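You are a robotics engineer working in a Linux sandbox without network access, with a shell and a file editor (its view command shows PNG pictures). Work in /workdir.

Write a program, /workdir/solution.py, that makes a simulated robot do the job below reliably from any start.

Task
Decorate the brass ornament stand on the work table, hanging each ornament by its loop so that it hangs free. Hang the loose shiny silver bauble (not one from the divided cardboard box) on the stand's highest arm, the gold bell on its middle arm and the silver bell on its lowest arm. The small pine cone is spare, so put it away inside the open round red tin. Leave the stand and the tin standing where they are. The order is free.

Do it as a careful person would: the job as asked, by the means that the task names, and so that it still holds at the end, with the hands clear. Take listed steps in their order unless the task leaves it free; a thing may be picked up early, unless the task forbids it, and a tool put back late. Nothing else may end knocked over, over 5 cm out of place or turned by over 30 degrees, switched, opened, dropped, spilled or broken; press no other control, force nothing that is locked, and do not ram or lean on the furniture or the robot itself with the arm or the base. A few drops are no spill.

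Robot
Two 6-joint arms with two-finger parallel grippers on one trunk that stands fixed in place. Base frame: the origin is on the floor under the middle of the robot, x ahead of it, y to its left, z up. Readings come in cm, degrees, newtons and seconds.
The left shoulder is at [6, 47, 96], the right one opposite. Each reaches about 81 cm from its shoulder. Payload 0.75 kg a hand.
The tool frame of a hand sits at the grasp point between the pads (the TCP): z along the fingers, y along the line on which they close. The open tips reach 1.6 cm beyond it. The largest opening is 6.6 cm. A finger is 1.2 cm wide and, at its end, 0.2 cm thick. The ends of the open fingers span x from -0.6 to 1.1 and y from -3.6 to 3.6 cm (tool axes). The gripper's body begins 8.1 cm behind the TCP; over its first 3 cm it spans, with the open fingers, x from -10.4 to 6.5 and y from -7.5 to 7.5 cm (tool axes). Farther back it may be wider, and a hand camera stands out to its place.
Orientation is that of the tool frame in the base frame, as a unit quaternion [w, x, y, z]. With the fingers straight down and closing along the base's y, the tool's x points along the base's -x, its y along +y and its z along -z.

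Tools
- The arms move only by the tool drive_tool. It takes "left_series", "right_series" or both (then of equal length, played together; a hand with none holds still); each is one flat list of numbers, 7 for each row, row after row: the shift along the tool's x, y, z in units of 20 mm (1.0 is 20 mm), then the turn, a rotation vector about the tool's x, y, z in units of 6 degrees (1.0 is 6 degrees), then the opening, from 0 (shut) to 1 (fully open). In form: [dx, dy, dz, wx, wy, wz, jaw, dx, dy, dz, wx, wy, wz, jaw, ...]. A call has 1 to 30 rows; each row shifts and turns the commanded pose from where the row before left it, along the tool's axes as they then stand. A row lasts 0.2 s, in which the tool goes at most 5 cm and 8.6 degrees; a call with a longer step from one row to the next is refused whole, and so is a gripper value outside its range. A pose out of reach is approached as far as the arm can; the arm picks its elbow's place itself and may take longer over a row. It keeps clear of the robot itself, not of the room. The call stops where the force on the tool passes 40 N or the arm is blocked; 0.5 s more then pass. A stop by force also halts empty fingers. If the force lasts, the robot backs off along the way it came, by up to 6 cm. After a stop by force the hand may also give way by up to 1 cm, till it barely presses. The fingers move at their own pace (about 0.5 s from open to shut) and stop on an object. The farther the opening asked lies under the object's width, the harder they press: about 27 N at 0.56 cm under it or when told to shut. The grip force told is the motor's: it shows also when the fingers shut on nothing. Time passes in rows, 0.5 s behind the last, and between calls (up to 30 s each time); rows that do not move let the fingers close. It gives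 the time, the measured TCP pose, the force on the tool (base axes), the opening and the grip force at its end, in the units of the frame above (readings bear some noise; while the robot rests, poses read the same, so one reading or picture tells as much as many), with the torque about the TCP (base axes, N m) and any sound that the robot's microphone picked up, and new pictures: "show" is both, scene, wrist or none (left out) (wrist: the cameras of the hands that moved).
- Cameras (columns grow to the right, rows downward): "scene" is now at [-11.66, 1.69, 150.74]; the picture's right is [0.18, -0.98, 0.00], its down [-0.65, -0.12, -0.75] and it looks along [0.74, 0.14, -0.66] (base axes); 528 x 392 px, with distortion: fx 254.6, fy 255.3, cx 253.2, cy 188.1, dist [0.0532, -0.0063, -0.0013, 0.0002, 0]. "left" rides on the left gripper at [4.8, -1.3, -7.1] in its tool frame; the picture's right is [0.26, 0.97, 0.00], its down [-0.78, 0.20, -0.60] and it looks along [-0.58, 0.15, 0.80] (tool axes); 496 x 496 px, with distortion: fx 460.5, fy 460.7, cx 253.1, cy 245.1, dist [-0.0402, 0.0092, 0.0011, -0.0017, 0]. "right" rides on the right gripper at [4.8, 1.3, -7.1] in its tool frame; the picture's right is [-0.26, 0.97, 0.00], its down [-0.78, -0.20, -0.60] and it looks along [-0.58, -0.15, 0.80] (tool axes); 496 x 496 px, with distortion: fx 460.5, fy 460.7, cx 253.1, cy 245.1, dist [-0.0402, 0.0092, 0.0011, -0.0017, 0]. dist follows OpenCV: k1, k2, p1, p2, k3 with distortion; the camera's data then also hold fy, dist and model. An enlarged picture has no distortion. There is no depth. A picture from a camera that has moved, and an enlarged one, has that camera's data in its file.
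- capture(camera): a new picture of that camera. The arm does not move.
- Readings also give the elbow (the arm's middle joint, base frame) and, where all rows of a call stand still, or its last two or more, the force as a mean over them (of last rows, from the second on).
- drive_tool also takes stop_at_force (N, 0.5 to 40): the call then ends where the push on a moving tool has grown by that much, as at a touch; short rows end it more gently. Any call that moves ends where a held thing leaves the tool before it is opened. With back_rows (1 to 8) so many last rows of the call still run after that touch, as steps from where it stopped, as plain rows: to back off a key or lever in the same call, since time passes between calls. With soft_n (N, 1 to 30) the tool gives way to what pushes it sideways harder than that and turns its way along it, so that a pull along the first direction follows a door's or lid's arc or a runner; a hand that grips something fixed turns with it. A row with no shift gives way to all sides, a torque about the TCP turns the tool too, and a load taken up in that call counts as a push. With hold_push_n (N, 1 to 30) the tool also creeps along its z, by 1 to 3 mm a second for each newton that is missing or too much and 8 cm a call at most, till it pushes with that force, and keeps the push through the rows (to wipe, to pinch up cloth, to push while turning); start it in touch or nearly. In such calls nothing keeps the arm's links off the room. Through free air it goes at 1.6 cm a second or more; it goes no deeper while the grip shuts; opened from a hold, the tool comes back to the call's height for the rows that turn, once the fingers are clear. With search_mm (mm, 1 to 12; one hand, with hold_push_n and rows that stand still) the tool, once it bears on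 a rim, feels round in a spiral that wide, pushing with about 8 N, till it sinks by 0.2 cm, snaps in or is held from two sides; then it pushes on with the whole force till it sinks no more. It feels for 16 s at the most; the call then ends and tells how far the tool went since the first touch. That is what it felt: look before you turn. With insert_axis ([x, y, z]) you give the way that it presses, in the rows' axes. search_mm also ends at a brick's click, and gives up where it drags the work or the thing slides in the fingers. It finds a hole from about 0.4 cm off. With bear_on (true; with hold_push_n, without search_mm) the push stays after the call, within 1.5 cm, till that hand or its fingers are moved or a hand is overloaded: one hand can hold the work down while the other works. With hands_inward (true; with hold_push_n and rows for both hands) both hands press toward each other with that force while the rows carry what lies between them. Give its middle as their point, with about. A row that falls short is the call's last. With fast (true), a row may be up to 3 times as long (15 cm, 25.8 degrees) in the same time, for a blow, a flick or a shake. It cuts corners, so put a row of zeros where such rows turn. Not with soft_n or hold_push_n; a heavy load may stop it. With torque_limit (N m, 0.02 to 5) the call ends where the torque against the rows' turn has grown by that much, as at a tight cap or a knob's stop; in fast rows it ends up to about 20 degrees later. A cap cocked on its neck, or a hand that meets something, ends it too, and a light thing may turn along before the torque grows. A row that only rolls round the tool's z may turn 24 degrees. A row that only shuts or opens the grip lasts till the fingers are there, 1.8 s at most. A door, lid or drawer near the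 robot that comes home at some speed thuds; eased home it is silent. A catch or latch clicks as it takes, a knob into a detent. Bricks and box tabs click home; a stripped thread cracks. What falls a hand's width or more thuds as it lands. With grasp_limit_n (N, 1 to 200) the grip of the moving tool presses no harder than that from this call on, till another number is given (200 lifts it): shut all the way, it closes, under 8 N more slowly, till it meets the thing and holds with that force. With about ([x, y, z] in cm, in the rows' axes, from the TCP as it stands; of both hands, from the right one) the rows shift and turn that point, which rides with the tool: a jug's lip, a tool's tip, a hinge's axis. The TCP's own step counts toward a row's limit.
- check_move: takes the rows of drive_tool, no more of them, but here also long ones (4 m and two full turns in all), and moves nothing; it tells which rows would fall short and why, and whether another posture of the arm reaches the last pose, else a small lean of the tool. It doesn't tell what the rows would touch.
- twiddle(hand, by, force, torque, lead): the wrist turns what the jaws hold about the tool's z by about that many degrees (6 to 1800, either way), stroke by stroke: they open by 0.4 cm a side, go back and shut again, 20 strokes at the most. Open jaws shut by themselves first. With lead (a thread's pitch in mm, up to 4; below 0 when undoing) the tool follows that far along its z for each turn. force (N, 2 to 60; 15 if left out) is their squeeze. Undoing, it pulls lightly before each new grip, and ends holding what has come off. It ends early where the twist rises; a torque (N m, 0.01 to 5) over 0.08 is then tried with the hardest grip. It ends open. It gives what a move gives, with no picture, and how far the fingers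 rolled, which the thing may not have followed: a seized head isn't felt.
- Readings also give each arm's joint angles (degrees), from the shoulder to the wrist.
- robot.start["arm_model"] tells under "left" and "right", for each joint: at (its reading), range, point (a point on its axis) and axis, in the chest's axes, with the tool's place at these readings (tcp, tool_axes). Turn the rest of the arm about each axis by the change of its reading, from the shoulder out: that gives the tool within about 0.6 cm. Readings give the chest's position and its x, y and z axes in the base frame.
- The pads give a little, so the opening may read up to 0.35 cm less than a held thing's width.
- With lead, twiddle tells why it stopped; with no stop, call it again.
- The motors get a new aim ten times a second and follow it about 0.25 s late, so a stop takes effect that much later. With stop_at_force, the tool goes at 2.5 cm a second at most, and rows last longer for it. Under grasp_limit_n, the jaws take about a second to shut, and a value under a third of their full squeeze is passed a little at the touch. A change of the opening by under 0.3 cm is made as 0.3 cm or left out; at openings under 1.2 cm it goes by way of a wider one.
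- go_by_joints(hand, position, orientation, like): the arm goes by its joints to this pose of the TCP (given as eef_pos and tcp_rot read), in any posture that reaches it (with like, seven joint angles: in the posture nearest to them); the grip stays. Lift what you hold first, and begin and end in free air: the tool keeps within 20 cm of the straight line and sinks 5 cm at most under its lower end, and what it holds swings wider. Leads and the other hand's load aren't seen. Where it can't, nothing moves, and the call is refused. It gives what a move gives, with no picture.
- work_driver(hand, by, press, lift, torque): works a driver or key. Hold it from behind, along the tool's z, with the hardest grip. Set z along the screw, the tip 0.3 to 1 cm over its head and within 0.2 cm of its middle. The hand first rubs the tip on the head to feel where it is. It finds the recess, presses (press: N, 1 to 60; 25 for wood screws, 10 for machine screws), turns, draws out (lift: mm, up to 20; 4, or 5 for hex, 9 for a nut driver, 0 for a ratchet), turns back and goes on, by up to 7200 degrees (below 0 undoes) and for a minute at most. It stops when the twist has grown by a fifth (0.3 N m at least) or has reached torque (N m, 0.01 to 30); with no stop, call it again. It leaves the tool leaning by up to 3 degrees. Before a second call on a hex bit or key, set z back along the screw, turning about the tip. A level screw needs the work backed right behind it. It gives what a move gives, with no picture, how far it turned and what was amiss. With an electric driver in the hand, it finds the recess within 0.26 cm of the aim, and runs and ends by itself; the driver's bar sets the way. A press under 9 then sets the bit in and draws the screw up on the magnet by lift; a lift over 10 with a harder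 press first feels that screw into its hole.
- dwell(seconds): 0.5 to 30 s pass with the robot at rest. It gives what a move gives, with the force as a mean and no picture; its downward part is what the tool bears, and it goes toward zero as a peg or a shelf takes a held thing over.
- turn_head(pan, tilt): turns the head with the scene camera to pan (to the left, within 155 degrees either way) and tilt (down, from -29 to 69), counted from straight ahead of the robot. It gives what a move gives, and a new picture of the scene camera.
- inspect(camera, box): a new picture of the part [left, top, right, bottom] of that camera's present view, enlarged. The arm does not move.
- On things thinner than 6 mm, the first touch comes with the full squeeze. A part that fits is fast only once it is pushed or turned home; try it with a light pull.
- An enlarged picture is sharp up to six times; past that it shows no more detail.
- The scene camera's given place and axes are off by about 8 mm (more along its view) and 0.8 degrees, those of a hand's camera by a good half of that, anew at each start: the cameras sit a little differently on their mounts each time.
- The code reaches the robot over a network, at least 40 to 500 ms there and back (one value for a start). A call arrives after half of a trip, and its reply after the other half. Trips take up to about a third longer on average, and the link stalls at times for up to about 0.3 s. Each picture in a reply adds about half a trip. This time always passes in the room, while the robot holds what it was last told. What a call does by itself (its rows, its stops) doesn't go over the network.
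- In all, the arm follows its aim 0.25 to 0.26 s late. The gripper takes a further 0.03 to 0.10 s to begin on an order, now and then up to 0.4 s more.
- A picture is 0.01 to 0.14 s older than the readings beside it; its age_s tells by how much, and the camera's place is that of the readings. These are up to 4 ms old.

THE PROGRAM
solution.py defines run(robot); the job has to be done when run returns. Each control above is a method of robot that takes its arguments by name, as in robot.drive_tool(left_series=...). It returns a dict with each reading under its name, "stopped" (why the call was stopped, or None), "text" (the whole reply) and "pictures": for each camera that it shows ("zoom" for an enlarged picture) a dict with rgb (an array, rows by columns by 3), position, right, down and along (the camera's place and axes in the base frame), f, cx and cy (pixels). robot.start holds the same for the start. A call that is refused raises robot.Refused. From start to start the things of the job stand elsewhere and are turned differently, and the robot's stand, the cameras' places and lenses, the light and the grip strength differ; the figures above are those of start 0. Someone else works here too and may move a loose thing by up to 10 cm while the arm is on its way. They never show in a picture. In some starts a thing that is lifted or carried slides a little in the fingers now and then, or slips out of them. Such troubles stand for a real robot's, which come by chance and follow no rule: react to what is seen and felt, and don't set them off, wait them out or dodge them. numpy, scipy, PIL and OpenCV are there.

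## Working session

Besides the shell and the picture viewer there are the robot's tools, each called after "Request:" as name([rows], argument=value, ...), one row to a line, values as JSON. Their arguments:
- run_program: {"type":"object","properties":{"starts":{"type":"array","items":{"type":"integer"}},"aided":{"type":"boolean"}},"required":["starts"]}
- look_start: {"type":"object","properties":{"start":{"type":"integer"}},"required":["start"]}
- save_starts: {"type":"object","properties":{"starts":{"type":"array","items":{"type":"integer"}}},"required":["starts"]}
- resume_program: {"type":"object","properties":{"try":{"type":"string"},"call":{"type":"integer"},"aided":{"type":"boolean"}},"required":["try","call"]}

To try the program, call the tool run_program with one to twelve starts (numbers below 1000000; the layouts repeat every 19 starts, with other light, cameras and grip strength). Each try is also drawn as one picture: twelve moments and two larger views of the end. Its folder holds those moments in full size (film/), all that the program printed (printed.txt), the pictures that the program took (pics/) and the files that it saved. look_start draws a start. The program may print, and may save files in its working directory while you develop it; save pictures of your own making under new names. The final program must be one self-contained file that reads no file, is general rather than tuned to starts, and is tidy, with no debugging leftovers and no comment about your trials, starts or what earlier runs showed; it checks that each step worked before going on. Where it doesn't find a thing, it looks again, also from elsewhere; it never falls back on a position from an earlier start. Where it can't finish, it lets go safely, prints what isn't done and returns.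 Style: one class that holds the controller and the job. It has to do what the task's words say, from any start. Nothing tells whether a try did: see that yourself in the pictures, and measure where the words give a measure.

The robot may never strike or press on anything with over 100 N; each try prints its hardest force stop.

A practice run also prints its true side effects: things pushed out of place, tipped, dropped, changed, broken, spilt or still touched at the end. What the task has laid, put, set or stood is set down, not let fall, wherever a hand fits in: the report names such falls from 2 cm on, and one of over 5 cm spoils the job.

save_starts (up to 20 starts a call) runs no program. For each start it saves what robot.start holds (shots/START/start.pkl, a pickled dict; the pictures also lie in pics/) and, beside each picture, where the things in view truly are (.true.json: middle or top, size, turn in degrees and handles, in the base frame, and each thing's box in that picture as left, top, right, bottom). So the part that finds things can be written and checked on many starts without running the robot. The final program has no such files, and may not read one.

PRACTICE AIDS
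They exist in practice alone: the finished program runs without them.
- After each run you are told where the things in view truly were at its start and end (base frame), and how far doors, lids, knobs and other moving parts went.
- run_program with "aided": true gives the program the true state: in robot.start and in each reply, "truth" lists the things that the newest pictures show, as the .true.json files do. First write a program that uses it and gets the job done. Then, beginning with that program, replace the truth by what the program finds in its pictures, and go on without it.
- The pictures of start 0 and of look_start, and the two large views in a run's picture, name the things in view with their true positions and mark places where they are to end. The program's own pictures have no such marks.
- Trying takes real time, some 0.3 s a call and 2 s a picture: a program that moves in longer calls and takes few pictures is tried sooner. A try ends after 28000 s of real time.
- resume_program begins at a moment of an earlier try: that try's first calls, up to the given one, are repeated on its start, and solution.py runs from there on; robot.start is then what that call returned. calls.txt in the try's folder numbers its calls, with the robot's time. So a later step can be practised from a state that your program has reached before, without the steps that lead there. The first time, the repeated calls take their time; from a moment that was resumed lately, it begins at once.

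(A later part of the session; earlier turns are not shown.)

```bash
cd /workdir && cat src/p7_job.py; cat dev/hooks.py
```

```text
    # ------------------------------------------------------------ planning

    def feasible(self, hand, stages, costs, openings, spheres, least=-0.25, margin=2.5, limit=np.inf):
        """Of the options, each with a tool pose and an opening in every stage, gives the indices, joints and costs of
        those that the arm reaches with the least room and that cost less than the limit. A near brush is dear."""
        kept, joints = np.arange(len(costs)), np.zeros((len(costs), 0, 6))
        for tools in stages:
            joints = np.concatenate([joints, self.joints_for(hand, tools[kept])[:, None]], 1)
            total = costs[kept] + strain(joints).max(1)
            good = (total < limit) & (np.ptp(joints, axis=1).max(1) < 45 * DEGREE)
            kept, joints, costs_so_far = kept[good], joints[good], total[good]
        room, total = np.full(len(kept), margin), costs_so_far
        for stage in np.roll(range(len(stages)), 2):
            room = np.minimum(room, self.room(hand, joints[:, stage], openings[stage], spheres))
            total = costs_so_far + 8 * (1 - room / margin) ** 2 + 30 * np.maximum(0.3 - room, 0)
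            good = (room > least) & (total < limit)
            kept, joints, room, costs_so_far, total = (each[good] for each in (kept, joints, room, costs_so_far, total))
        return kept, joints, total

    def gaps(self, thing, poses):
        """How far a thing's body is from the stand and the other things in each of the poses."""
        spheres, body = self.clutter(thing), thing.shape.solid
        centres = body[:, :3] @ poses[:, :3, :3].swapaxes(1, 2) + poses[:, None, :3, 3]
        return (norm(centres[:, :, None] - spheres[:, :3], axis=-1) - body[:, 3:] - spheres[:, 3]).min((1, 2))

    def goals(self, thing):
        """The poses in which a thing may be let go, their costs, and the shifts from them to the stages on the way."""
        if not thing.arm:
            return self.tin_goals()
        arm = self.stand() @ ARMS[thing.arm]
        yaw, side, lean, sway = grid(range(-40, 41, 10), (-90, 90), range(-30, 31, 10),
                                     (-60, -45, -32, -20, -10, 0, 10, 20, 32, 45, 60))
        poses = (arm @ frame([HANG_AT, 0, RELEASE_HEIGHT], np.outer(sway * DEGREE, X)) @ about(Y, lean * DEGREE)
                 @ about(Z, (side + yaw) * DEGREE) @ frame(-thing.shape.loop * Z))
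        costs = (yaw / 22) ** 2 + (lean / 14) ** 2 + (sway / 16) ** 2
        rise = (THREAD_HEIGHT - RELEASE_HEIGHT) * Z
        good = (np.hypot(yaw, lean) < 46) & (self.gaps(thing, poses) > 0) & (self.gaps(thing, frame(rise) @ poses) > 0)
        return Data(poses=poses[good], costs=costs[good], opening=FULL_OPENING, final=True,
                    shifts=[rise + (ENTRY_AT - HANG_AT) * arm[:3, 0], rise, 0 * Z])

    def tin_goals(self):
        if self.tin.pose is None:
            raise RuntimeError('the tin is not found')
        x, y, z, yaw = grid((-1.2, 0, 1.2), (-1.2, 0, 1.2), (1.1, 1.9), range(0, 360, 15))
        level = frame(np.column_stack([x, y, z]), np.outer(yaw * DEGREE, Z))
        heading, tilt, roll = grid(range(0, 360, 30), (22, 45), range(0, 360, 30)) * DEGREE
        leaning = about(Z, heading) @ frame([-1, 0, 3.4]) @ about(Y, tilt) @ about(Z, roll) @ frame(-2.2 * Z)
        return Data(poses=frame(place_of(self.tin.pose)) @ np.vstack([level, leaning]), opening=5.4, final=True,
                    costs=np.r_[(x ** 2 + y ** 2) / 4 + 5 * (z - 1.1), 6 + 8 * tilt], shifts=[8 * Z, 6 * Z, 0 * Z])

    def resting_goals(self, thing):
        """Poses in which a thing can be set down: in its first way or as it rests now, and on the table for sure,
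        that is between spots that bore something. Lying, its loop should point at the robot."""
        shape, here = thing.shape, self.spot_under(thing.shape, thing.pose)
        known = np.array([here, place_of(self.stand())] + self.homes)
        spots = self.ground(np.unique((known[:, None] + known).reshape(-1, 3) / 2, axis=0))
        turns = about(Z, np.arange(0, 360, 24) * DEGREE)
        rests = np.vstack([turns @ shape.rests[0][0], turns @ grounded(shape, thing.pose)])
        poses = frame(0.3 * Z) @ np.vstack([resting_at(shape, rests, spot) for spot in spots])
        gaps = self.gaps(thing, poses)
        costs = (norm(place_of(poses) - here, axis=1) / 8 + np.maximum(4 - gaps, 0)
                 + (poses[:, 2, 2] < 0.9) * (0 if shape.ball else 8 + 2 * poses[:, 0, 2]))
        good = gaps > min(1.5, gaps.max() - 0.1)
        return Data(poses=poses[good], costs=costs[good], opening=shape.grasps[1].opening, final=False,
                    shifts=[LIFT * Z, 0 * Z])

    def delivery(self, hand, thing, grasps, costs, starts, goals, best=None):
        """The cheapest pairing of a grasp with a goal, with the tool poses and joints of its stages, if it beats the
        best so far. `starts` are the postures from which the grasps set out."""
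        costs, spheres = np.add.outer(costs, goals.costs).ravel(), self.obstacles(hand, thing)
        openings = [thing.shape.widths[1]] * len(goals.shifts) + [goals.opening] * 2
        for pairs in np.array_split(np.argsort(costs), len(costs) // 3000 + 1)[:40]:
            limit = best.cost if best else np.inf
            if not len(pairs) or costs[pairs[0]] + 1 > limit:
                break
            grasp, goal = divmod(pairs, len(goals.poses))
            tools = goals.poses[goal] @ grasps[grasp]
            stages = [frame(shift) @ tools for shift in goals.shifts] + [tools, tools @ frame(-APPROACH * Z)]
            swing = 1.5 * np.abs(self.joints_for(hand, stages[0]) - starts[grasp]).max(1)
            kept, joints, totals = self.feasible(hand, stages, costs[pairs] + swing, openings, spheres, limit=limit)
            if len(kept):
                pick = np.argmin(totals)
                best = Data(hand=hand, grasp=grasps[grasp[kept[pick]]], goal=goals.poses[goal[kept[pick]]], goals=goals,
                            cost=totals[pick], tools=[stage[kept[pick]] for stage in stages], joints=joints[pick])
        return best

    def transfer(self, thing, pose, goals, hands):
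        """The best way to take a thing from a pose to one of the goals, or None. Grasps already tried are dear."""
        best, loop = None, carried(pose, solid_loop(thing.shape) - [0, 0, 0, 0.5])
        for kind, hand in product(thing.shape.grasps, hands):
            tools = pose @ kind.poses
            stages = [tools @ frame(-APPROACH * Z), tools, frame(LIFT * Z) @ tools]
            spheres, limit = np.vstack([self.obstacles(hand, thing), loop]), best.cost if best else np.inf
            costs = kind.costs + sum(6 * likeness(tools, tool, 0.45) for tool in thing.grasped)
            kept, joints, costs = self.feasible(hand, stages, costs, [kind.opening] * 3, spheres, limit=limit)
            order = np.argsort(costs)[:300]
            way = self.delivery(hand, thing, kind.poses[kept[order]], costs[order], joints[order, -1], goals, best)
            best = best if way is best else altered(way, opening=kind.opening)
        return best

    def plan(self, thing, hands):
        """A way to the thing's goal, or else a way to set it down for a better grasp, or None."""
        goals, on_table = self.goals(thing), frame(self.table() * Z) @ grounded(thing.shape, thing.pose)
        pose = on_table if on_table[2, 3] > thing.pose[2, 3] else thing.pose
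        direct = self.transfer(thing, pose, goals, hands)
        if direct and direct.cost < DIRECT_COST:
            return direct
        stops, first = self.resting_goals(thing), None
        for _ in range(6):
            step = self.transfer(thing, pose, stops, hands)
            if not step:
                break
            first, onward = first or step, self.transfer(thing, frame(-0.3 * Z) @ step.goal, goals, OTHER)
            if onward and (not direct or onward.cost < direct.cost - 6):
                return step
            stops = altered(stops, costs=stops.costs + 8 * likeness(stops.poses, step.goal, 1))
        return direct or first

    def redelivery(self, hand, thing, goals, near):
        """The stages to one of the goals with the thing as it now lies in the hand, little turned from a pose."""
        turns = norm(spin_of(goals.poses @ inv(near)), axis=1) / (20 * DEGREE)
        goals = altered(goals, costs=goals.costs + np.minimum(turns ** 2, 2 * turns))
        plan = self.delivery(hand, thing, inv(thing.grip)[None], [0], self.joints(hand)[None], goals)
        if not plan:
            raise RuntimeError('its place is out of reach with this grip')
        return plan

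    # ------------------------------------------------------------ picking up and letting go

    def accept(self, thing, found):
        """Takes a close look's fit as a resting thing's pose, and tells how far that is from the last one."""
        if found.share < 0.42 or found.seen < 0.3:
            raise RuntimeError(f'the {thing.name} is not where it was')
        before, thing.pose = thing.pose, found.pose
        return difference(thing.pose, before, thing.shape.middle)[:3]

    def go_and_see(self, hand, thing, near):
        """Looks at a resting thing from a posture near the given one, and from elsewhere until it shows well."""
        shape, eyes, fits, screens = thing.shape, [], [], cubes(self.clutter(thing) + [0, 0, 0, 0.2])
        for _ in range(3):
            options = self.viewpoints(hand, apply(thing.pose, shape.middle), (19, 24, 30), range(30, 81, 10), 2.5)
            marks = apply(thing.pose, np.vstack([shape.solid, solid_loop(shape)[::3]])[:, :3])
            costs = (blindness(options.eyes, shape, thing.pose, eyes) + 2 * norm(options.joints - near, axis=1)
                     + 12 * hidden(options.eyes[:, None], marks[None], screens).mean(1))
            eyes.append(self.visit(hand, options, costs))
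            view, spot = self.screened(self.look(hand), thing), self.spot_under(shape, thing.pose)
            fits.append(locate_resting(view, shape, spot, 3, shape.density, thing.pose))
            found = max(fits, key=lambda each: each.score)
            self.accept(thing, found)
            if found.wire_share > 0.55 or not thing.arm and found.share > 0.55:
                return

    def approach(self, thing, plan):
        return self.joints_for(plan.hand, thing.pose @ plan.grasp @ frame(-APPROACH * Z))

    def check_hold(self, hand, thing):
        if not thing.shape.widths[0] < self.opening(hand) < thing.shape.widths[2]:
            raise RuntimeError('it is not in the fingers')

    def pick_up(self, hand, thing, plan):
        """Closes in on a thing until two looks agree on where it lies, takes it and lifts it."""
        shape, tool = thing.shape, thing.pose @ plan.grasp
        if plan.opening < FULL_OPENING:
            self.set_jaw(hand, plan.opening)
        for look in range(4):
            view = self.screened(self.look(hand), thing)
            found = locate([view], shape, thing.pose[None], 1.5, shape.density, spread([3, 3, 0.25], 2))
            moved = self.accept(thing, found)
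            tool = frame(moved) @ tool
            if look == 3 or norm(moved) > 1.5:
                raise RuntimeError(f'the {thing.name} has moved')
            if look and norm(moved) < 0.5:
                break
            self.glide(hand, tool @ frame(-NEAR * Z))
            self.settle(hand, tool @ frame(-NEAR * Z), 0.2)
        self.glide(hand, tool)
        self.settle(hand, tool, 0.25)
        self.set_jaw(hand, 0)
        grip = inv(self.tool(hand)) @ thing.pose
        thing.grip = frame(-apply(grip, place_of(plan.grasp))[1] * Y) @ grip
        self.held[hand], thing.taken, thing.pose = thing, Data(tool=tool, grip=thing.grip, opening=plan.opening), None
        self.check_hold(hand, thing)
        self.glide(hand, frame(LIFT * Z) @ tool, 1.5)
        self.check_hold(hand, thing)

    def let_go(self, hand, thing, opening, retreat=True):
        tool = self.tool(hand)
        self.set_jaw(hand, opening)
        self.held[hand], thing.pose = None, tool @ thing.grip
        if retreat:
            self.glide(hand, tool @ frame(-APPROACH * Z))

    def set_down(self, hand, thing, above, tool, opening):
        """Lowers a thing from above its goal and lets it go."""
        self.settle(hand, above, 0.3)
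        self.glide(hand, tool)
        self.settle(hand, tool, 0.25)
        self.let_go(hand, thing, max(opening, self.opening(hand) + 1.3))

    def put_back(self, hand, thing):
        """Draws a thing's loop off the arm, if it is on it, and sets the thing down the way it was taken, but higher
        by what it has slid down in the fingers."""
        if thing.placed:
            self.move_loop(hand, thing, ENTRY_AT, THREAD_HEIGHT)
            thing.placed = False
        above, pose = frame(LIFT * Z) @ thing.taken.tool, thing.taken.tool @ thing.grip
        slid = np.clip(self.table() + (grounded(thing.shape, pose) - pose)[2, 3], 0.4, LIFT)
        self.travel(hand, self.joints_for(hand, above))
        thing.grip = thing.taken.grip
        self.set_down(hand, thing, above, frame(slid * Z) @ thing.taken.tool, thing.taken.opening)

    def let_down(self, hand, thing):
        """Lowers a thing straight down as far as there is room, and lets it go."""
        path = self.joints_for(hand, frame(np.outer(np.arange(0, 50, 0.5), -Z)) @ self.tool(hand))
        room = self.room(hand, path, self.opening(hand), self.obstacles(hand), self.load(hand))
        free = (room >= min(room[0], 0)) & np.isfinite(strain(path))
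        self.attempt(f'{hand} hand', self.follow, hand, path[:np.argmin(free)], FINE_PACE)
        self.let_go(hand, thing, FULL_OPENING)

    # ------------------------------------------------------------ hanging and stowing

    def watch(self, hand, thing, plan, shun=()):
        """Takes the free hand to where its camera sees the loop and the arm of the stand past the working hand."""
        target = apply(self.stand() @ ARMS[thing.arm], np.array([8, 0, -2]))
        postures = self.true_joints(plan.hand, plan.joints)
        options = self.viewpoints(hand, target, (27, 32, 38), range(0, 71, 10), 2.5,
                                  [arm_balls(plan.hand, joints) for joints in postures[::4]])
        rods = unit(apply(self.stand(), STAND.wires[0][::3]) - options.eyes[:, None])
        costs = (4 * (np.einsum('ijk,ik->ij', rods, unit(target - options.eyes)) < np.cos(26 * DEGREE)).mean(1)
                 + blindness(options.eyes, thing.shape, plan.goal, shun)
                 + 0.3 * norm(options.joints - self.joints(hand), axis=1))
        for tool, joints in zip(plan.tools[:2], postures):
            marks = apply(tool @ inv(plan.grasp), solid_of(thing.shape)[:, :3])
            screens = joined(arm_boxes(plan.hand, joints, 4), self.screens(thing))
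            costs += 8 * hidden(options.eyes[:, None], marks[None], screens).mean(1)
        return self.visit(hand, options, costs)

    def view_of_stand(self, hand):
        """A hand's view, corrected by the stand in it; or None, after a look from the head whether that has moved."""
< truncated lines 240-271 >
...pose)
            error = difference(plan.tools[0] @ thing.grip, pose, thing.shape.loop * Z)
            if seen and norm(error[:3]) < 0.8 and norm(error[3:]) < 10 * DEGREE:
                return plan
            if not seen and len(eyes) > 3:
                raise RuntimeError('the loop cannot be seen')
            if not seen:
                eyes.append(self.watch(OTHER[hand], thing, plan, eyes))
            self.travel(hand, plan.joints[0])
            self.settle(hand, plan.tools[0], 0.3)
        raise RuntimeError('the loop does not stay in line with the arm')

    def move_loop(self, hand, thing, along, height, pace=FINE_PACE):
        """Shifts the middle of the loop to a place along the thing's arm and above it."""
        tool = self.tool(hand)
        aim = apply(self.stand() @ ARMS[thing.arm], along * X + height * Z)
        self.glide(hand, frame(aim - apply(tool @ thing.grip, thing.shape.loop * Z)) @ tool, pace)

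    def hang(self, hand, thing, plan, eye):
        eyes = [eye]
        if not self.view_of_stand(OTHER[hand]):
            plan = self.redelivery(hand, thing, self.goals(thing), plan.goal)
        self.travel(hand, plan.joints[0])
        for _ in range(3):
            plan = self.line_up(hand, thing, plan, eyes)
            entry, threaded = plan.tools[:2]
            self.settle(hand, entry, 0.25)
            thing.placed = True
            self.glide(hand, threaded)
            seen = self.measure_grip(hand, thing)
            if not seen:
                eyes.append(self.watch(OTHER[hand], thing, plan, eyes))
                seen = self.measure_grip(hand, thing)
            along, off = self.crossing(thing, self.tool(hand) @ thing.grip)
            if seen and 4 < along < ROD_LENGTH and off < LOOP_RADIUS:
                self.move_loop(hand, thing, np.clip(along, HANG_AT, HANG_AT + 0.5), RELEASE_HEIGHT, 0.5)
                return self.let_go(hand, thing, FULL_OPENING)
            self.glide(hand, entry)
            thing.placed = False
        raise RuntimeError('the loop does not go onto the arm')

    def stow(self, hand, thing, plan):
        """Sets the thing down in the tin, once two looks from above it agree on where the tin stands."""
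        self.travel(hand, plan.joints[0])
        for look in range(6):
            before, deviations = self.tin.pose, resting_deviations(self.tin.pose)
            views = [self.zoom(apply(before, TIN.middle), 44), self.look(hand)]
            found = locate(views[:1], TIN, before[None], 11, TIN.density, deviations)
            moved = self.accept(self.tin, locate(views, TIN, found.pose[None], 0.5, TIN.density, deviations))
            plan = self.redelivery(hand, thing, self.goals(thing), plan.goal)
            self.check_hold(hand, thing)
            if look and norm(moved) < 0.5:
                self.set_down(hand, thing, *plan.tools[1:3], plan.goals.opening)
                thing.placed = True
                return
            self.travel(hand, plan.joints[1])
        raise RuntimeError('the tin does not stand still')

    def handle(self, thing):
        """Takes a thing to its goal, or sets it down where it can be grasped better."""
        plan = self.plan(thing, OTHER)
        if not plan:
            hand = min(OTHER, key=lambda each: norm(shoulder(each) - place_of(thing.pose)))
            self.go_and_see(hand, thing, PARKED)
            self.park(hand)
            plan = self.plan(thing, OTHER)
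        if plan:
            self.go_and_see(plan.hand, thing, self.approach(thing, plan))
            plan = self.plan(thing, [plan.hand])
        if not plan:
            raise RuntimeError('no grasp leads to its place')
        hand, final = plan.hand, plan.goals.final
        thing.grasped.append(thing.pose @ plan.grasp)
        self.travel(hand, self.approach(thing, plan))
        eye = self.watch(OTHER[hand], thing, plan) if final and thing.arm else None
        self.pick_up(hand, thing, plan)
        plan = self.redelivery(hand, thing, plan.goals, plan.goal)
        if not final:
            self.travel(hand, plan.joints[0])
            self.set_down(hand, thing, *plan.tools[:2], plan.goals.opening)
        elif thing.arm:
            self.hang(hand, thing, plan, eye)
        else:
            self.stow(hand, thing, plan)

    # ------------------------------------------------------------ the whole job

    def clear_hand(self, hand, put_down):
        """Puts down what a hand still holds, opens it and parks its arm."""
        thing = self.held[hand]
        if thing:
            self.set_jaw(hand, 0)
        if thing and self.opening(hand) > 1:
            put_down(hand, thing)
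        elif thing:
            self.let_go(hand, thing, FULL_OPENING, thing.placed)
            thing.pose = thing.pose if thing.placed else None
        self.park(hand)
        if self.jaw[hand] < FULL_OPENING:
            self.set_jaw(hand, FULL_OPENING)

    def attempt(self, name, step, *arguments):
        """Takes a step, and tells whether it worked."""
        try:
            step(*arguments)
        except (RuntimeError, ValueError, cv2.error) as trouble:
            print(f'{name}: {trouble}')
            return False
        return True

    def clear_away(self):
        """Clears both hands; each gets several tries, since the other one may be in its way."""
        for put_down in [self.put_back] * 3 + [self.let_down] * 2:
            if all([self.attempt(f'{hand} hand', self.clear_hand, hand, put_down) for hand in OTHER]):
                return
        raise RuntimeError('the hands cannot be cleared')

    def work(self):
        for hand in OTHER:
            self.jump(hand, PARKED)
        self.examine(self.find_stand(), self.things)
        self.homes = [self.spot_under(thing.shape, thing.pose) for thing in self.things if thing.pose is not None]
        for hand in OTHER:
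            if not self.attempt('calibration', self.calibrate, hand):
                self.clear_away()
                self.calibrate(hand)
        for _ in range(4 * MOST_TRIES):
            waiting = [thing for thing in self.ornaments if not thing.done and thing.tries < MOST_TRIES]
            checked = waiting or [thing for thing in self.ornaments if thing.done]
            if not self.attempt('survey', self.survey, [self.tin] + checked):
                self.clear_away()
            ready = [thing for thing in checked if not thing.placed and thing.pose is not None]
            if ready:
                thing = min(ready, key=lambda each: each.tries // 3)
                thing.tries += 1
                self.attempt(thing.name, self.handle, thing)
                self.clear_away()
            elif not waiting and all(thing.done or thing.tries >= MOST_TRIES for thing in checked):
                return


def run(robot):
    job = Decorator(robot)
    job.attempt('stopped', job.work)
    for thing in job.ornaments:
        if not thing.done:
            print(f'Not done: the {thing.name} is not seen', f'on the {thing.arm} arm.' if thing.arm else 'in the tin.')


# ======== dev only
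import pickle as _pk, time as _tm, traceback as _tb, threading as _th, os as _os
_LOG = open('log.txt', 'w'); _REC = []; _N = [0]; _J = [None]; _T0 = _tm.time()
np.set_printoptions(linewidth=200, suppress=True, precision=2)
def log(*a):
    j = _J[0]; print('%6.1f c%d' % (j.reading.get('clock', 0), j.ncall) if j else '', *a, file=_LOG, flush=True)
_NAMES={'gold bell ornament':'gold bell','silver bell ornament':'silver bell','shiny silver bauble':'silver bauble','pine cone ornament':'pine cone','round tin':'tin'}
def true_poses(truth):
    T={o['name']:o for o in truth}; out={}
    for k,n in _NAMES.items():
        if k in T:
            o=T[k]; P=frame(o['centre'],np.radians(o['yaw'])*Z)@about(X,np.radians(o['tilt']))
            out[n]=P@frame(-Z*(2.3 if 'bauble' in k else o['size'][2]/2))
    if 'top arm of the stand' in T:
        o=T['top arm of the stand']; a=np.radians(o['yaw']-90); out['stand']=frame(o['top'],a*Z)@frame([-7,0,-33.2])
    return out
def overlay(r,k=0,size=330):
    v=r.parts[k]; sc=size/len(v.rgb)
    im=cv2.resize(np.clip(v.rgb,0,255).astype(np.uint8)[...,::-1],(size,size),interpolation=cv2.INTER_CUBIC if sc>1 else cv2.INTER_AREA).copy()
    _,u,n,w,vis=drawn(v,r.shape,r.pose)
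    for x,o in list(zip((u+.5)*sc-.5,vis))[::2]:
        if np.abs(x).max()<1e4: cv2.circle(im,tuple(int(t) for t in np.round(x*8)),6,(255,255,0) if o else (0,0,255),-1,shift=3)
    cv2.putText(im,'%.2f w%.2f s%.2f'%(r.share,r.wire_share,r.seen),(3,size-5),0,.45,(0,255,0),1)
    return im
import sys as _sys
def _note(r, who, views, shape, extra=''):
    _N[0] += 1
    if r is not None and who != 'learn_from_fingers':
        for i in range(len(r.parts)):
            im = overlay(r, i); cv2.putText(im, '%d %s c%d' % (_N[0], who, _J[0].ncall), (3, 14), 0, .45, (0, 255, 0), 1); cv2.imwrite('o%03d_%d_%s.jpg' % (_N[0], i, who), im)
    name = [n for n in ('STAND','BELL','BAUBLE','CONE','TIN') if globals()[n] is shape]
    log('  locate', _N[0], who, *name, 'NONE' if r is None else 'share %.2f wire %.2f seen %.2f n %d' % (r.share, r.wire_share, r.seen, len(views)), extra)
    if who != 'learn_from_fingers':
        for v in views:
            if not hasattr(v, 'png'): v.png = cv2.imencode('.png', v.rgb)[1]
        _REC.append(dict(kind='locate', n=_N[0], who=who, views=[Data(**dict(vars(v), rgb=v.png)) for v in views], shape=name, pose=None if r is None else r.pose, truth=dict(_J[0].truth), stand=_J[0].stand(), args=_A[0]))
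_A = [None]
_locate, _locate_resting, _search = locate, locate_resting, search
def locate(views, shape, *a, **k):
    who = _sys._getframe(1).f_code.co_name
    r = _locate(views, shape, *a, **k)
    if who not in ('locate_resting', '<listcomp>') and _J[0]:
        e = a[4] if len(a) > 4 else a[0][0]; _A[0] = a
        _note(r, who, views, shape, 'd %s' % (difference(r.pose, e, shape.middle) * [1, 1, 1, 57.3, 57.3, 57.3]).round(1))
    return r
def locate_resting(view, shape, *a):
    who = _sys._getframe(1).f_code.co_name
    r = _locate_resting(view, shape, *a); _A[0] = a
    if who != 'search': _note(r, who, [view], shape, 'at %s axis %s' % (place_of(r.pose), r.pose[:3, 2]))
    return r
def search(view, shape, spots, *a):
    r = _search(view, shape, spots, *a); _A[0] = None
    _note(r, 'search', [view], shape, '%s spots %d' % (view.camera, len(spots)) + ('' if r is None else ' at %s axis %s tint %s' % (place_of(r.pose), r.pose[:3, 2], tint(view, shape, r.pose))))
    return r
def _wrap(name, after=None, before=None):
    f = getattr(Decorator, name)
    def g(self, *a, **k):
        b = before(self, *a, **k) if before else None
        try:
            r = f(self, *a, **k)
        except RuntimeError as e:
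            log('  !!', name, e); raise
        if after: after(self, r, b, *a, **k)
        return r
    setattr(Decorator, name, g)
def _called(self, r, b, control, **k):
    self.ncall += 1
    if r.get('truth'):
        for n, P in true_poses(r['truth']).items():
            if n in self.truth and norm(place_of(P) - place_of(self.truth[n])) > 0.7 and not any(t and t.name == n for t in self.held.values()): log('  TRUTH', n, place_of(self.truth[n]).round(1), '->', place_of(P).round(1), P[:3, 2])
            self.truth[n] = P
    if r.get('stopped'): log('  STOPPED', control, r['stopped'], '|', r['text'][:300].replace('\n', ' '))
    r.pop('text', None)
_wrap('call', _called)
def _followed(self, r, b, hand, path, pace, *a):
    g = np.atleast_2d(path)[-1]; q = self.joints(hand)
    _REC.append(dict(kind='follow', hand=hand, start=b, goal=g, q=q, cmd=self.command[hand], rising=self.rising[hand].copy(), pace=pace))
    log('    follow', hand, pace, 'dq', np.degrees(g - b).round(1), 'err', np.degrees(q - g), 'tcp', place_of(self.tool(hand)) - place_of(self.tool(hand, g)), 'w %.2f' % self.opening(hand))
_wrap('follow', _followed, lambda self, hand, *a: self.joints(hand))
_wrap('learn', lambda self, r, b, view, found, *a: log('  learn', view.camera, r, 'offs', np.degrees(self.state[OFFSETS[view.camera]]) if view.camera in OTHER else '', 'mount', self.state[MOUNTS[view.camera]] * [1, 1, 1, 57.3, 57.3, 57.3], 'stand', self.state[STAND_POSE] * [1, 1, 1, 57.3]))
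def _planned(self, r, b, thing, hands):
    if not r: return log('plan', thing.name, 'NONE', place_of(thing.pose), thing.pose[:3, 2])
    p, final = r, r.goals.final; t = thing.pose @ p.grasp; g = p.tools[-2]
    hp = lambda t: 'head %.0f pitch %.0f yz %.2f xz %.2f' % (np.degrees(np.arctan2(t[1, 2], t[0, 2])), -np.degrees(np.arcsin(t[2, 2])), t[2, 1], t[2, 0])
    log('plan', thing.name, p.hand, final, 'cost %.1f' % p.cost, '| pick', hp(t), '| goal', hp(g), 'tilt %.0f' % np.degrees(np.arccos(min(1, p.goal[2, 2]))), 'yaw %.0f' % np.degrees(np.arcsin((self.stand() @ ARMS[thing.arm])[:3, 0] @ p.goal[:3, 0])) if thing.arm else '', 'hold', place_of(p.grasp).round(1), 'q', np.degrees(self.joints_for(p.hand, t)).round(), np.degrees(p.joints[-2]).round(), 'cpu %.1f' % (_tm.process_time() - b))
_wrap('plan', _planned, lambda *a: _tm.process_time())
_wrap('set_jaw', lambda self, r, b, hand, o: log('  jaw', hand, o, '->', self.opening(hand), self.reading[hand + '_grip_force']))
_wrap('measure_grip', lambda self, r, b, hand, thing: log('  grip', r, 'change', difference(thing.grip, b, thing.shape.loop * Z) * [1, 1, 1, 57.3, 57.3, 57.3], 'loop in arm', apply(inv(self.stand() @ ARMS[thing.arm]) @ self.tool(hand) @ thing.grip, thing.shape.loop * Z)), lambda self, hand, thing: thing.grip)
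_wrap('watch', lambda self, r, b, hand, *a: log('  watch', hand, r - place_of(self.stand())))
_wrap('survey', lambda self, r, b, things: log('surveyed', [(t.name, 'done' if t.done else 'placed' if t.placed else None if t.pose is None else 'err %.1f' % norm(place_of(self.stand() @ inv(self.truth['stand']) @ self.truth[t.name]) - place_of(t.pose)) if t.name in self.truth and 'stand' in self.truth else 'seen') for t in things]))
for _n in ('handle', 'pick_up', 'hang', 'stow', 'let_go', 'put_back', 'calibrate', 'set_down', 'travel', 'glide'):
    _wrap(_n, None, (lambda n: lambda self, *a, **k: log(n, *[getattr(x, 'name', x) for x in a if isinstance(x, str) or hasattr(x, 'name')]) if n not in ('travel', 'glide') else None)(_n))
_init = Decorator.__init__
def _new_init(self, robot):
    self.ncall = 0; self.truth = true_poses(robot.start.get('truth') or []); _init(self, robot); _J[0] = self
Decorator.__init__ = _new_init
_run = run
def run(robot):
    def bite():
        print('WATCHDOG', flush=True); _pk.dump(_REC, open('rec.pkl', 'wb')); _os._exit(3)
    t = _th.Timer(4000, bite); t.daemon = True; t.start()
    try:
        _run(robot)
    except Exception:
        log(_tb.format_exc()); print(_tb.format_exc()[-400:])
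    finally:
        t.cancel(); _pk.dump(_REC, open('rec.pkl', 'wb')); log('end real %.0f cpu %.0f' % (_tm.time() - _T0, _tm.process_time()))
```

```bash
cd /workdir && sed -n 236,275p src/p7_job.py; dev/build.sh hooks; (OMP_NUM_THREADS=1 timeout 400 python3 dev/mock2.py 0 6 | tail -8)
```

```text
        return self.visit(hand, options, costs)

    def view_of_stand(self, hand):
        """A hand's view, corrected by the stand in it; or None, after a look from the head whether that has moved."""
        view = self.look(hand)
        if self.learn_from_stand(view):
            return view
        self.track_stand(self.zoom(WORKPLACE, 100, 2))
        return None

    def measure_grip(self, hand, thing):
        """Measures how the thing lies in the hand, from the free hand and the head; tells whether the loop was seen."""
        self.check_hold(hand, thing)
        views = [self.view_of_stand(OTHER[hand])]
        if not views[0]:
            return False
        tool, shape = self.tool(hand), thing.shape
        expected, head = tool @ thing.grip, self.screened(self.calibrated(altered(self.scene), 'scene'), thing)
        if in_sight(head, apply(expected, shape.wires[0])).mean() > 0.4:
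            views.append(self.zoom(apply(expected, shape.loop * Z), 28))
        views, deviations = [self.screened(view, thing) for view in views], spread(1.2, 25 if shape.ball else 12)
        swing, roll = grid(range(-60, 61, 15), (-25, 0, 25)) * DEGREE
        swung = tool @ about(Y, swing) @ about(Z, roll) @ thing.grip
        for guesses, leeway in (expected[None], 1), (swung, 2), (frame(-3.5 * Z) @ swung, 3):
            found = locate(views, shape, guesses, 2.5, shape.density, leeway * deviations, expected)
            if found.share > 0.45 and found.wire_share > (0.48 if shape.ball else 0.38):
                thing.grip = inv(tool) @ found.pose
                return True
        return False

    def line_up(self, hand, thing, plan, eyes):
        """Brings the loop before the tip of the arm until a look shows it in line with the rod."""
        for _ in range(9):
            seen = self.measure_grip(hand, thing)
            pose = self.tool(hand) @ thing.grip
            plan = self.redelivery(hand, thing, self.goals(thing), pose)
            error = difference(plan.tools[0] @ thing.grip, pose, thing.shape.loop * Z)
            if seen and norm(error[:3]) < 0.8 and norm(error[3:]) < 10 * DEGREE:
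                return plan
            if not seen and len(eyes) > 3:
1700 solution.py
mock 0 calls 109 pics 35 sim s 286 cpu 15.7 []
mock 6 calls 116 pics 37 sim s 279 cpu 18.6 []
```

Request:
run_program(starts=[177,178,179,180,181,182,183,184,185,186,187,188], aided=false)

```text
start 177: the program ran to its end; ended at 491 s after 174 calls; force stops 0; side effects: none; picture: runs/022_start177/film.png
truly, at the start (base frame, cm): shiny silver bauble middle [65.8, 17.7, 78.1], turned 135.0 degrees; top arm of the stand top [45.3, 0.0, 109.2], turned -135.0 degrees; gold bell ornament middle [54.4, 9.2, 80.6], turned 135.0 degrees; silver bell ornament middle [35.4, -9.9, 80.6], turned 135.0 degrees; low arm of the stand top [43.6, -7.3, 96.2], turned -70.0 degrees; pine cone ornament middle [30.5, -19.0, 81.0], turned -37.0 degrees; round tin middle [43.1, -26.0, 78.7], turned -7.0 degrees; brass ornament stand middle [49.0, -3.7, 95.2], turned -45.0 degrees
truly, at the end (base frame, cm): shiny silver bauble middle [44.7, 0.5, 104.3], turned 28.0 degrees; top arm of the stand top [45.3, 0.0, 109.2], turned -135.0 degrees; gold bell ornament middle [52.8, 2.2, 98.0], turned -11.0 degrees; middle arm of the stand top [52.6, 1.6, 102.2], turned 160.0 degrees; silver bell ornament middle [43.5, -7.1, 92.2], turned 121.0 degrees; low arm of the stand top [43.6, -7.3, 96.2], turned -70.0 degrees; pine cone ornament middle [43.0, -25.6, 81.4], turned -63.0 degrees; round tin middle [43.1, -26.0, 78.7], turned -7.0 degrees
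truly, parts that move: right back drawer slides from 0 (shut) to 320 (open) mm: 0 at the start, 0 to 0 on the way, 0 at the end
gold bell: the left arm stopped: stopped in row 10 (left hand): the held thing left the tool; the commanded pose is now the measured one

start 178: the program ran to its end; ended at 416 s after 158 calls; force stops 0; side effects: none; picture: runs/022_start178/film.png
truly, at the start (base frame, cm): shiny silver bauble middle [76.4, 28.3, 78.1], turned 135.0 degrees; top arm of the stand top [55.9, 10.6, 109.2], turned -135.0 degrees; gold bell ornament middle [65.1, 19.8, 80.6], turned 135.0 degrees; middle arm of the stand top [63.2, 12.2, 102.2], turned 160.0 degrees; silver bell ornament middle [45.8, -1.1, 80.6], turned -170.0 degrees; low arm of the stand top [54.2, 3.3, 96.2], turned -70.0 degrees; pine cone ornament middle [42.0, -9.1, 81.0], turned -30.0 degrees; round tin middle [65.1, -22.3, 78.7], turned 35.0 degrees
truly, at the end (base frame, cm): shiny silver bauble middle [55.2, 11.3, 104.2], turned 54.0 degrees; top arm of the stand top [55.9, 10.6, 109.2], turned -135.0 degrees; gold bell ornament middle [63.5, 12.9, 98.0], turned 146.0 degrees; middle arm of the stand top [63.2, 12.2, 102.2], turned 160.0 degrees; silver bell ornament middle [53.7, 3.1, 92.0], turned 133.0 degrees; low arm of the stand top [54.2, 3.3, 96.2], turned -70.0 degrees; pine cone ornament middle [64.1, -22.2, 81.4], turned -45.0 degrees; round tin middle [65.1, -22.3, 78.7], turned 35.0 degrees
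truly, parts that move: right back drawer slides from 0 (shut) to 320 (open) mm: 0 at the start, 0 to 0 on the way, 0 at the end

start 179: the program ran to its end; ended at 591 s after 207 calls; force stops 0; side effects: none; picture: runs/022_start179/film.png
truly, at the start (base frame, cm): shiny silver bauble middle [76.4, 28.3, 78.1], turned 135.0 degrees; top arm of the stand top [55.9, 10.6, 109.2], turned -135.0 degrees; gold bell ornament middle [65.1, 22.6, 80.6], turned -130.0 degrees; middle arm of the stand top [63.2, 12.2, 102.2], turned 160.0 degrees; silver bell ornament middle [46.0, 0.7, 80.6], turned 135.0 degrees; low arm of the stand top [54.2, 3.3, 96.2], turned -70.0 degrees; pine cone ornament middle [48.2, -6.9, 81.0], turned -119.0 degrees; round tin middle [65.3, -16.8, 78.7], turned 83.0 degrees
truly, at the end (base frame, cm): shiny silver bauble middle [55.5, 11.1, 104.3], turned 22.0 degrees; top arm of the stand top [55.9, 10.6, 109.2], turned -135.0 degrees; gold bell ornament middle [63.3, 12.5, 98.0], turned 127.0 degrees; middle arm of the stand top [63.2, 12.2, 102.2], turned 160.0 degrees; silver bell ornament middle [53.9, 3.1, 92.0], turned 123.0 degrees; low arm of the stand top [54.2, 3.3, 96.2], turned -70.0 degrees; pine cone ornament middle [65.3, -16.7, 81.4], turned -171.0 degrees; round tin middle [65.3, -16.8, 78.7], turned 83.0 degrees
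truly, parts that move: right back drawer slides from 0 (shut) to 320 (open) mm: 0 at the start, 0 to 0 on the way, 0 at the end
pine cone: the pine cone is not where it was
silver bell: the right arm stopped: stopped in row 10 (right hand): the held thing left the tool; the commanded pose is now the measured one

start 180: the program ran to its end; ended at 400 s after 152 calls; force stops 0; side effects: none; picture: runs/022_start180/film.png
truly, at the start (base frame, cm): shiny silver bauble middle [69.3, 21.3, 78.1], turned 135.0 degrees; top arm of the stand top [48.8, 3.5, 109.2], turned -135.0 degrees; gold bell ornament middle [58.0, 12.7, 80.6], turned 135.0 degrees; middle arm of the stand top [56.1, 5.2, 102.2], turned 160.0 degrees; silver bell ornament middle [39.0, -8.6, 80.6], turned 29.0 degrees; low arm of the stand top [47.2, -3.8, 96.2], turned -70.0 degrees; pine cone ornament middle [35.4, -15.0, 81.0], turned -48.0 degrees; round tin middle [55.6, -20.6, 78.7], turned 53.0 degrees; brass ornament stand middle [52.5, -0.2, 95.2], turned -45.0 degrees
truly, at the end (base frame, cm): shiny silver bauble middle [48.4, 3.9, 104.3], turned 22.0 degrees; top arm of the stand top [48.8, 3.5, 109.2], turned -135.0 degrees; gold bell ornament middle [56.5, 6.0, 98.0], turned 124.0 degrees; middle arm of the stand top [56.1, 5.2, 102.2], turned 160.0 degrees; silver bell ornament middle [46.8, -3.9, 92.0], turned 100.0 degrees; low arm of the stand top [47.2, -3.8, 96.2], turned -70.0 degrees; pine cone ornament middle [55.7, -20.8, 81.4], turned -75.0 degrees; round tin middle [55.6, -20.6, 78.7], turned 53.0 degrees
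truly, parts that move: right back drawer slides from 0 (shut) to 320 (open) mm: 0 at the start, 0 to 0 on the way, 0 at the end

start 181: the program ran to its end; ended at 517 s after 167 calls; force stops 0; side effects: none; picture: runs/022_start181/film.png
truly, at the start (base frame, cm): shiny silver bauble middle [76.4, 28.3, 78.1], turned 135.0 degrees; top arm of the stand top [55.9, 10.6, 109.2], turned -135.0 degrees; gold bell ornament middle [66.4, 20.3, 80.6], turned 126.0 degrees; middle arm of the stand top [63.2, 12.2, 102.2], turned 160.0 degrees; silver bell ornament middle [47.3, -3.3, 80.6], turned -123.0 degrees; low arm of the stand top [54.2, 3.3, 96.2], turned -70.0 degrees; pine cone ornament middle [47.9, -14.4, 81.0], turned 142.0 degrees; round tin middle [59.4, -23.8, 78.7], turned 70.0 degrees
truly, at the end (base frame, cm): shiny silver bauble middle [55.3, 11.2, 104.2], turned 55.0 degrees; top arm of the stand top [55.9, 10.6, 109.2], turned -135.0 degrees; gold bell ornament middle [63.3, 12.6, 98.0], turned 135.0 degrees; middle arm of the stand top [63.2, 12.2, 102.2], turned 160.0 degrees; silver bell ornament middle [54.0, 3.5, 92.3], turned -66.0 degrees; low arm of the stand top [54.2, 3.3, 96.2], turned -70.0 degrees; pine cone ornament middle [59.2, -23.7, 81.4], turned 136.0 degrees; round tin middle [59.4, -23.8, 78.7], turned 70.0 degrees
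truly, parts that move: right back drawer slides from 0 (shut) to 320 (open) mm: 0 at the start, 0 to 0 on the way, 0 at the end
silver bell: the silver bell is not where it was

start 182: the program ran to its end; ended at 512 s after 164 calls; force stops 0; side effects: none; picture: runs/022_start182/film.png
truly, at the start (base frame, cm): shiny silver bauble middle [76.4, 28.3, 78.1], turned 135.0 degrees; top arm of the stand top [55.9, 10.6, 109.2], turned -135.0 degrees; gold bell ornament middle [65.8, 21.8, 80.6], turned 43.0 degrees; middle arm of the stand top [63.2, 12.2, 102.2], turned 160.0 degrees; silver bell ornament middle [46.0, 0.7, 80.6], turned 135.0 degrees; low arm of the stand top [54.2, 3.3, 96.2], turned -70.0 degrees; pine cone ornament middle [44.6, -8.1, 81.0], turned 65.0 degrees; round tin middle [57.5, -23.0, 78.7], turned -173.0 degrees
truly, at the end (base frame, cm): shiny silver bauble middle [55.2, 10.9, 104.5], turned 59.0 degrees; top arm of the stand top [55.9, 10.6, 109.2], turned -135.0 degrees; gold bell ornament middle [63.3, 12.6, 98.0], turned -32.0 degrees; middle arm of the stand top [63.2, 12.2, 102.2], turned 160.0 degrees; silver bell ornament middle [53.6, 3.0, 92.0], turned 113.0 degrees; low arm of the stand top [54.2, 3.3, 96.2], turned -70.0 degrees; pine cone ornament middle [57.6, -23.1, 81.4], turned 59.0 degrees; round tin middle [57.5, -23.0, 78.7], turned -173.0 degrees
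truly, parts that move: right back drawer slides from 0 (shut) to 320 (open) mm: 0 at the start, 0 to 0 on the way, 0 at the end

start 183: the program ran to its end; ended at 485 s after 176 calls; force stops 0; side effects: none; picture: runs/022_start183/film.png
truly, at the start (base frame, cm): shiny silver bauble middle [72.9, 24.8, 78.1], turned 135.0 degrees; top arm of the stand top [52.3, 7.1, 109.2], turned -135.0 degrees; gold bell ornament middle [61.5, 16.3, 80.6], turned 135.0 degrees; middle arm of the stand top [59.7, 8.7, 102.2], turned 160.0 degrees; silver bell ornament middle [41.9, -3.5, 80.6], turned 27.0 degrees; low arm of the stand top [50.7, -0.3, 96.2], turned -70.0 degrees; pine cone ornament middle [39.2, -12.0, 81.0], turned 54.0 degrees; round tin middle [59.8, -26.1, 78.7], turned 26.0 degrees
truly, at the end (base frame, cm): shiny silver bauble middle [51.7, 7.6, 104.2], turned 34.0 degrees; top arm of the stand top [52.3, 7.1, 109.2], turned -135.0 degrees; gold bell ornament middle [60.0, 9.7, 98.0], turned 121.0 degrees; middle arm of the stand top [59.7, 8.7, 102.2], turned 160.0 degrees; silver bell ornament middle [50.8, -0.2, 92.0], turned -49.0 degrees; low arm of the stand top [50.7, -0.3, 96.2], turned -70.0 degrees; pine cone ornament middle [59.7, -26.2, 81.4], turned 10.0 degrees; round tin middle [59.8, -26.1, 78.7], turned 26.0 degrees
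truly, parts that move: right back drawer slides from 0 (shut) to 320 (open) mm: 0 at the start, 0 to 0 on the way, 0 at the end
silver bell: the right arm stopped: stopped in row 8 (right hand): the held thing left the tool; the commanded pose is now the measured one

start 184: the program ran to its end; ended at 406 s after 149 calls; force stops 0; side effects: none; picture: runs/022_start184/film.png
truly, at the start (base frame, cm): shiny silver bauble middle [65.8, 17.7, 78.1], turned 135.0 degrees; top arm of the stand top [45.3, 0.0, 109.2], turned -135.0 degrees; gold bell ornament middle [54.4, 9.2, 80.6], turned 135.0 degrees; middle arm of the stand top [52.6, 1.6, 102.2], turned 160.0 degrees; silver bell ornament middle [35.4, -9.9, 80.6], turned 135.0 degrees; low arm of the stand top [43.6, -7.3, 96.2], turned -70.0 degrees; pine cone ornament middle [34.6, -19.4, 81.0], turned 35.0 degrees; round tin middle [51.6, -29.3, 78.7], turned -87.0 degrees; brass ornament stand middle [49.0, -3.7, 95.2], turned -45.0 degrees
truly, at the end (base frame, cm): shiny silver bauble middle [44.5, 0.8, 104.3], turned 71.0 degrees; top arm of the stand top [45.3, 0.0, 109.2], turned -135.0 degrees; gold bell ornament middle [52.9, 2.5, 98.0], turned 139.0 degrees; middle arm of the stand top [52.6, 1.6, 102.2], turned 160.0 degrees; silver bell ornament middle [43.1, -7.5, 92.0], turned 115.0 degrees; low arm of the stand top [43.6, -7.3, 96.2], turned -70.0 degrees; pine cone ornament middle [51.6, -29.4, 81.4], turned -15.0 degrees; round tin middle [51.6, -29.3, 78.7], turned -87.0 degrees
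truly, parts that move: right back drawer slides from 0 (shut) to 320 (open) mm: 0 at the start, 0 to 0 on the way, 0 at the end

start 185: the program ran to its end; ended at 463 s after 161 calls; force stops 0; side effects: none; picture: runs/022_start185/film.png
truly, at the start (base frame, cm): shiny silver bauble middle [76.4, 28.3, 78.1], turned 135.0 degrees; top arm of the stand top [55.9, 10.6, 109.2], turned -135.0 degrees; gold bell ornament middle [67.7, 19.9, 80.6], turned -134.0 degrees; middle arm of the stand top [63.2, 12.2, 102.2], turned 160.0 degrees; silver bell ornament middle [46.0, 0.7, 80.6], turned 135.0 degrees; low arm of the stand top [54.2, 3.3, 96.2], turned -70.0 degrees; pine cone ornament middle [52.0, -7.6, 81.0], turned -83.0 degrees; round tin middle [60.0, -19.7, 78.7], turned -138.0 degrees
truly, at the end (base frame, cm): shiny silver bauble middle [55.0, 11.5, 104.2], turned 54.0 degrees; top arm of the stand top [55.9, 10.6, 109.2], turned -135.0 degrees; gold bell ornament middle [63.3, 12.4, 98.0], turned 167.0 degrees; middle arm of the stand top [63.2, 12.2, 102.2], turned 160.0 degrees; silver bell ornament middle [53.8, 3.1, 92.0], turned 139.0 degrees; low arm of the stand top [54.2, 3.3, 96.2], turned -70.0 degrees; pine cone ornament middle [59.9, -19.3, 81.4], turned -109.0 degrees; round tin middle [60.0, -19.7, 78.7], turned -138.0 degrees
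truly, parts that move: right back drawer slides from 0 (shut) to 320 (open) mm: 0 at the start, 0 to 0 on the way, 0 at the end

start 186: the program ran to its end; ended at 392 s after 148 calls; force stops 0; side effects: none; picture: runs/022_start186/film.png
truly, at the start (base frame, cm): shiny silver bauble middle [72.9, 24.8, 78.1], turned 135.0 degrees; top arm of the stand top [52.3, 7.1, 109.2], turned -135.0 degrees; gold bell ornament middle [62.2, 17.7, 80.6], turned -40.0 degrees; middle arm of the stand top [59.7, 8.7, 102.2], turned 160.0 degrees; silver bell ornament middle [42.4, -2.8, 80.6], turned 135.0 degrees; low arm of the stand top [50.7, -0.3, 96.2], turned -70.0 degrees; pine cone ornament middle [38.7, -10.3, 81.0], turned 56.0 degrees; round tin middle [51.8, -24.7, 78.7], turned 179.0 degrees
truly, at the end (base frame, cm): shiny silver bauble middle [52.0, 7.4, 104.3], turned 25.0 degrees; top arm of the stand top [52.3, 7.1, 109.2], turned -135.0 degrees; gold bell ornament middle [60.0, 9.5, 98.0], turned -56.0 degrees; middle arm of the stand top [59.7, 8.7, 102.2], turned 160.0 degrees; silver bell ornament middle [50.5, -0.1, 92.2], turned 122.0 degrees; low arm of the stand top [50.7, -0.3, 96.2], turned -70.0 degrees; pine cone ornament middle [52.0, -24.5, 81.4], turned 63.0 degrees; round tin middle [51.8, -24.7, 78.7], turned 179.0 degrees
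truly, parts that move: right back drawer slides from 0 (shut) to 320 (open) mm: 0 at the start, 0 to 0 on the way, 0 at the end

start 187: the program ran to its end; ended at 441 s after 164 calls; force stops 0; side effects: none; picture: runs/022_start187/film.png
truly, at the start (base frame, cm): shiny silver bauble middle [69.3, 21.3, 78.1], turned 135.0 degrees; top arm of the stand top [48.8, 3.5, 109.2], turned -135.0 degrees; gold bell ornament middle [58.0, 12.7, 80.6], turned 135.0 degrees; middle arm of the stand top [56.1, 5.2, 102.2], turned 160.0 degrees; silver bell ornament middle [38.9, -6.4, 80.6], turned 135.0 degrees; low arm of the stand top [47.2, -3.8, 96.2], turned -70.0 degrees; pine cone ornament middle [37.1, -14.6, 81.0], turned 157.0 degrees; round tin middle [55.0, -27.4, 78.7], turned -81.0 degrees; brass ornament stand middle [52.5, -0.2, 95.2], turned -45.0 degrees
truly, at the end (base frame, cm): shiny silver bauble middle [48.2, 4.2, 104.2], turned 31.0 degrees; top arm of the stand top [48.8, 3.5, 109.2], turned -135.0 degrees; gold bell ornament middle [56.3, 5.6, 98.0], turned 131.0 degrees; middle arm of the stand top [56.1, 5.2, 102.2], turned 160.0 degrees; silver bell ornament middle [47.2, -3.8, 92.0], turned 115.0 degrees; low arm of the stand top [47.2, -3.8, 96.2], turned -70.0 degrees; pine cone ornament middle [54.9, -27.6, 81.4], turned 134.0 degrees; round tin middle [55.0, -27.4, 78.7], turned -81.0 degrees
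truly, parts that move: right back drawer slides from 0 (shut) to 320 (open) mm: 0 at the start, 0 to 0 on the way, 0 at the end
silver bell: the silver bell is not where it was

start 188: the program ran to its end; ended at 495 s after 188 calls; force stops 0; side effects: none; picture: runs/022_start188/film.png
truly, at the start (base frame, cm): shiny silver bauble middle [76.4, 28.3, 78.1], turned 135.0 degrees; top arm of the stand top [55.9, 10.6, 109.2], turned -135.0 degrees; gold bell ornament middle [66.0, 21.5, 80.6], turned 141.0 degrees; middle arm of the stand top [63.2, 12.2, 102.2], turned 160.0 degrees; silver bell ornament middle [46.0, 0.7, 80.6], turned 135.0 degrees; low arm of the stand top [54.2, 3.3, 96.2], turned -70.0 degrees; pine cone ornament middle [41.6, -8.4, 81.0], turned 123.0 degrees; round tin middle [57.2, -17.7, 78.7], turned -33.0 degrees
truly, at the end (base frame, cm): shiny silver bauble middle [55.4, 11.1, 104.2], turned 58.0 degrees; top arm of the stand top [55.9, 10.6, 109.2], turned -135.0 degrees; gold bell ornament middle [63.4, 12.8, 98.0], turned 143.0 degrees; middle arm of the stand top [63.2, 12.2, 102.2], turned 160.0 degrees; silver bell ornament middle [53.7, 3.1, 92.0], turned 136.0 degrees; low arm of the stand top [54.2, 3.3, 96.2], turned -70.0 degrees; pine cone ornament middle [57.4, -17.6, 81.4], turned 86.0 degrees; round tin middle [57.2, -17.7, 78.7], turned -33.0 degrees
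truly, parts that move: right back drawer slides from 0 (shut) to 320 (open) mm: 0 at the start, 0 to 0 on the way, 0 at the end
```

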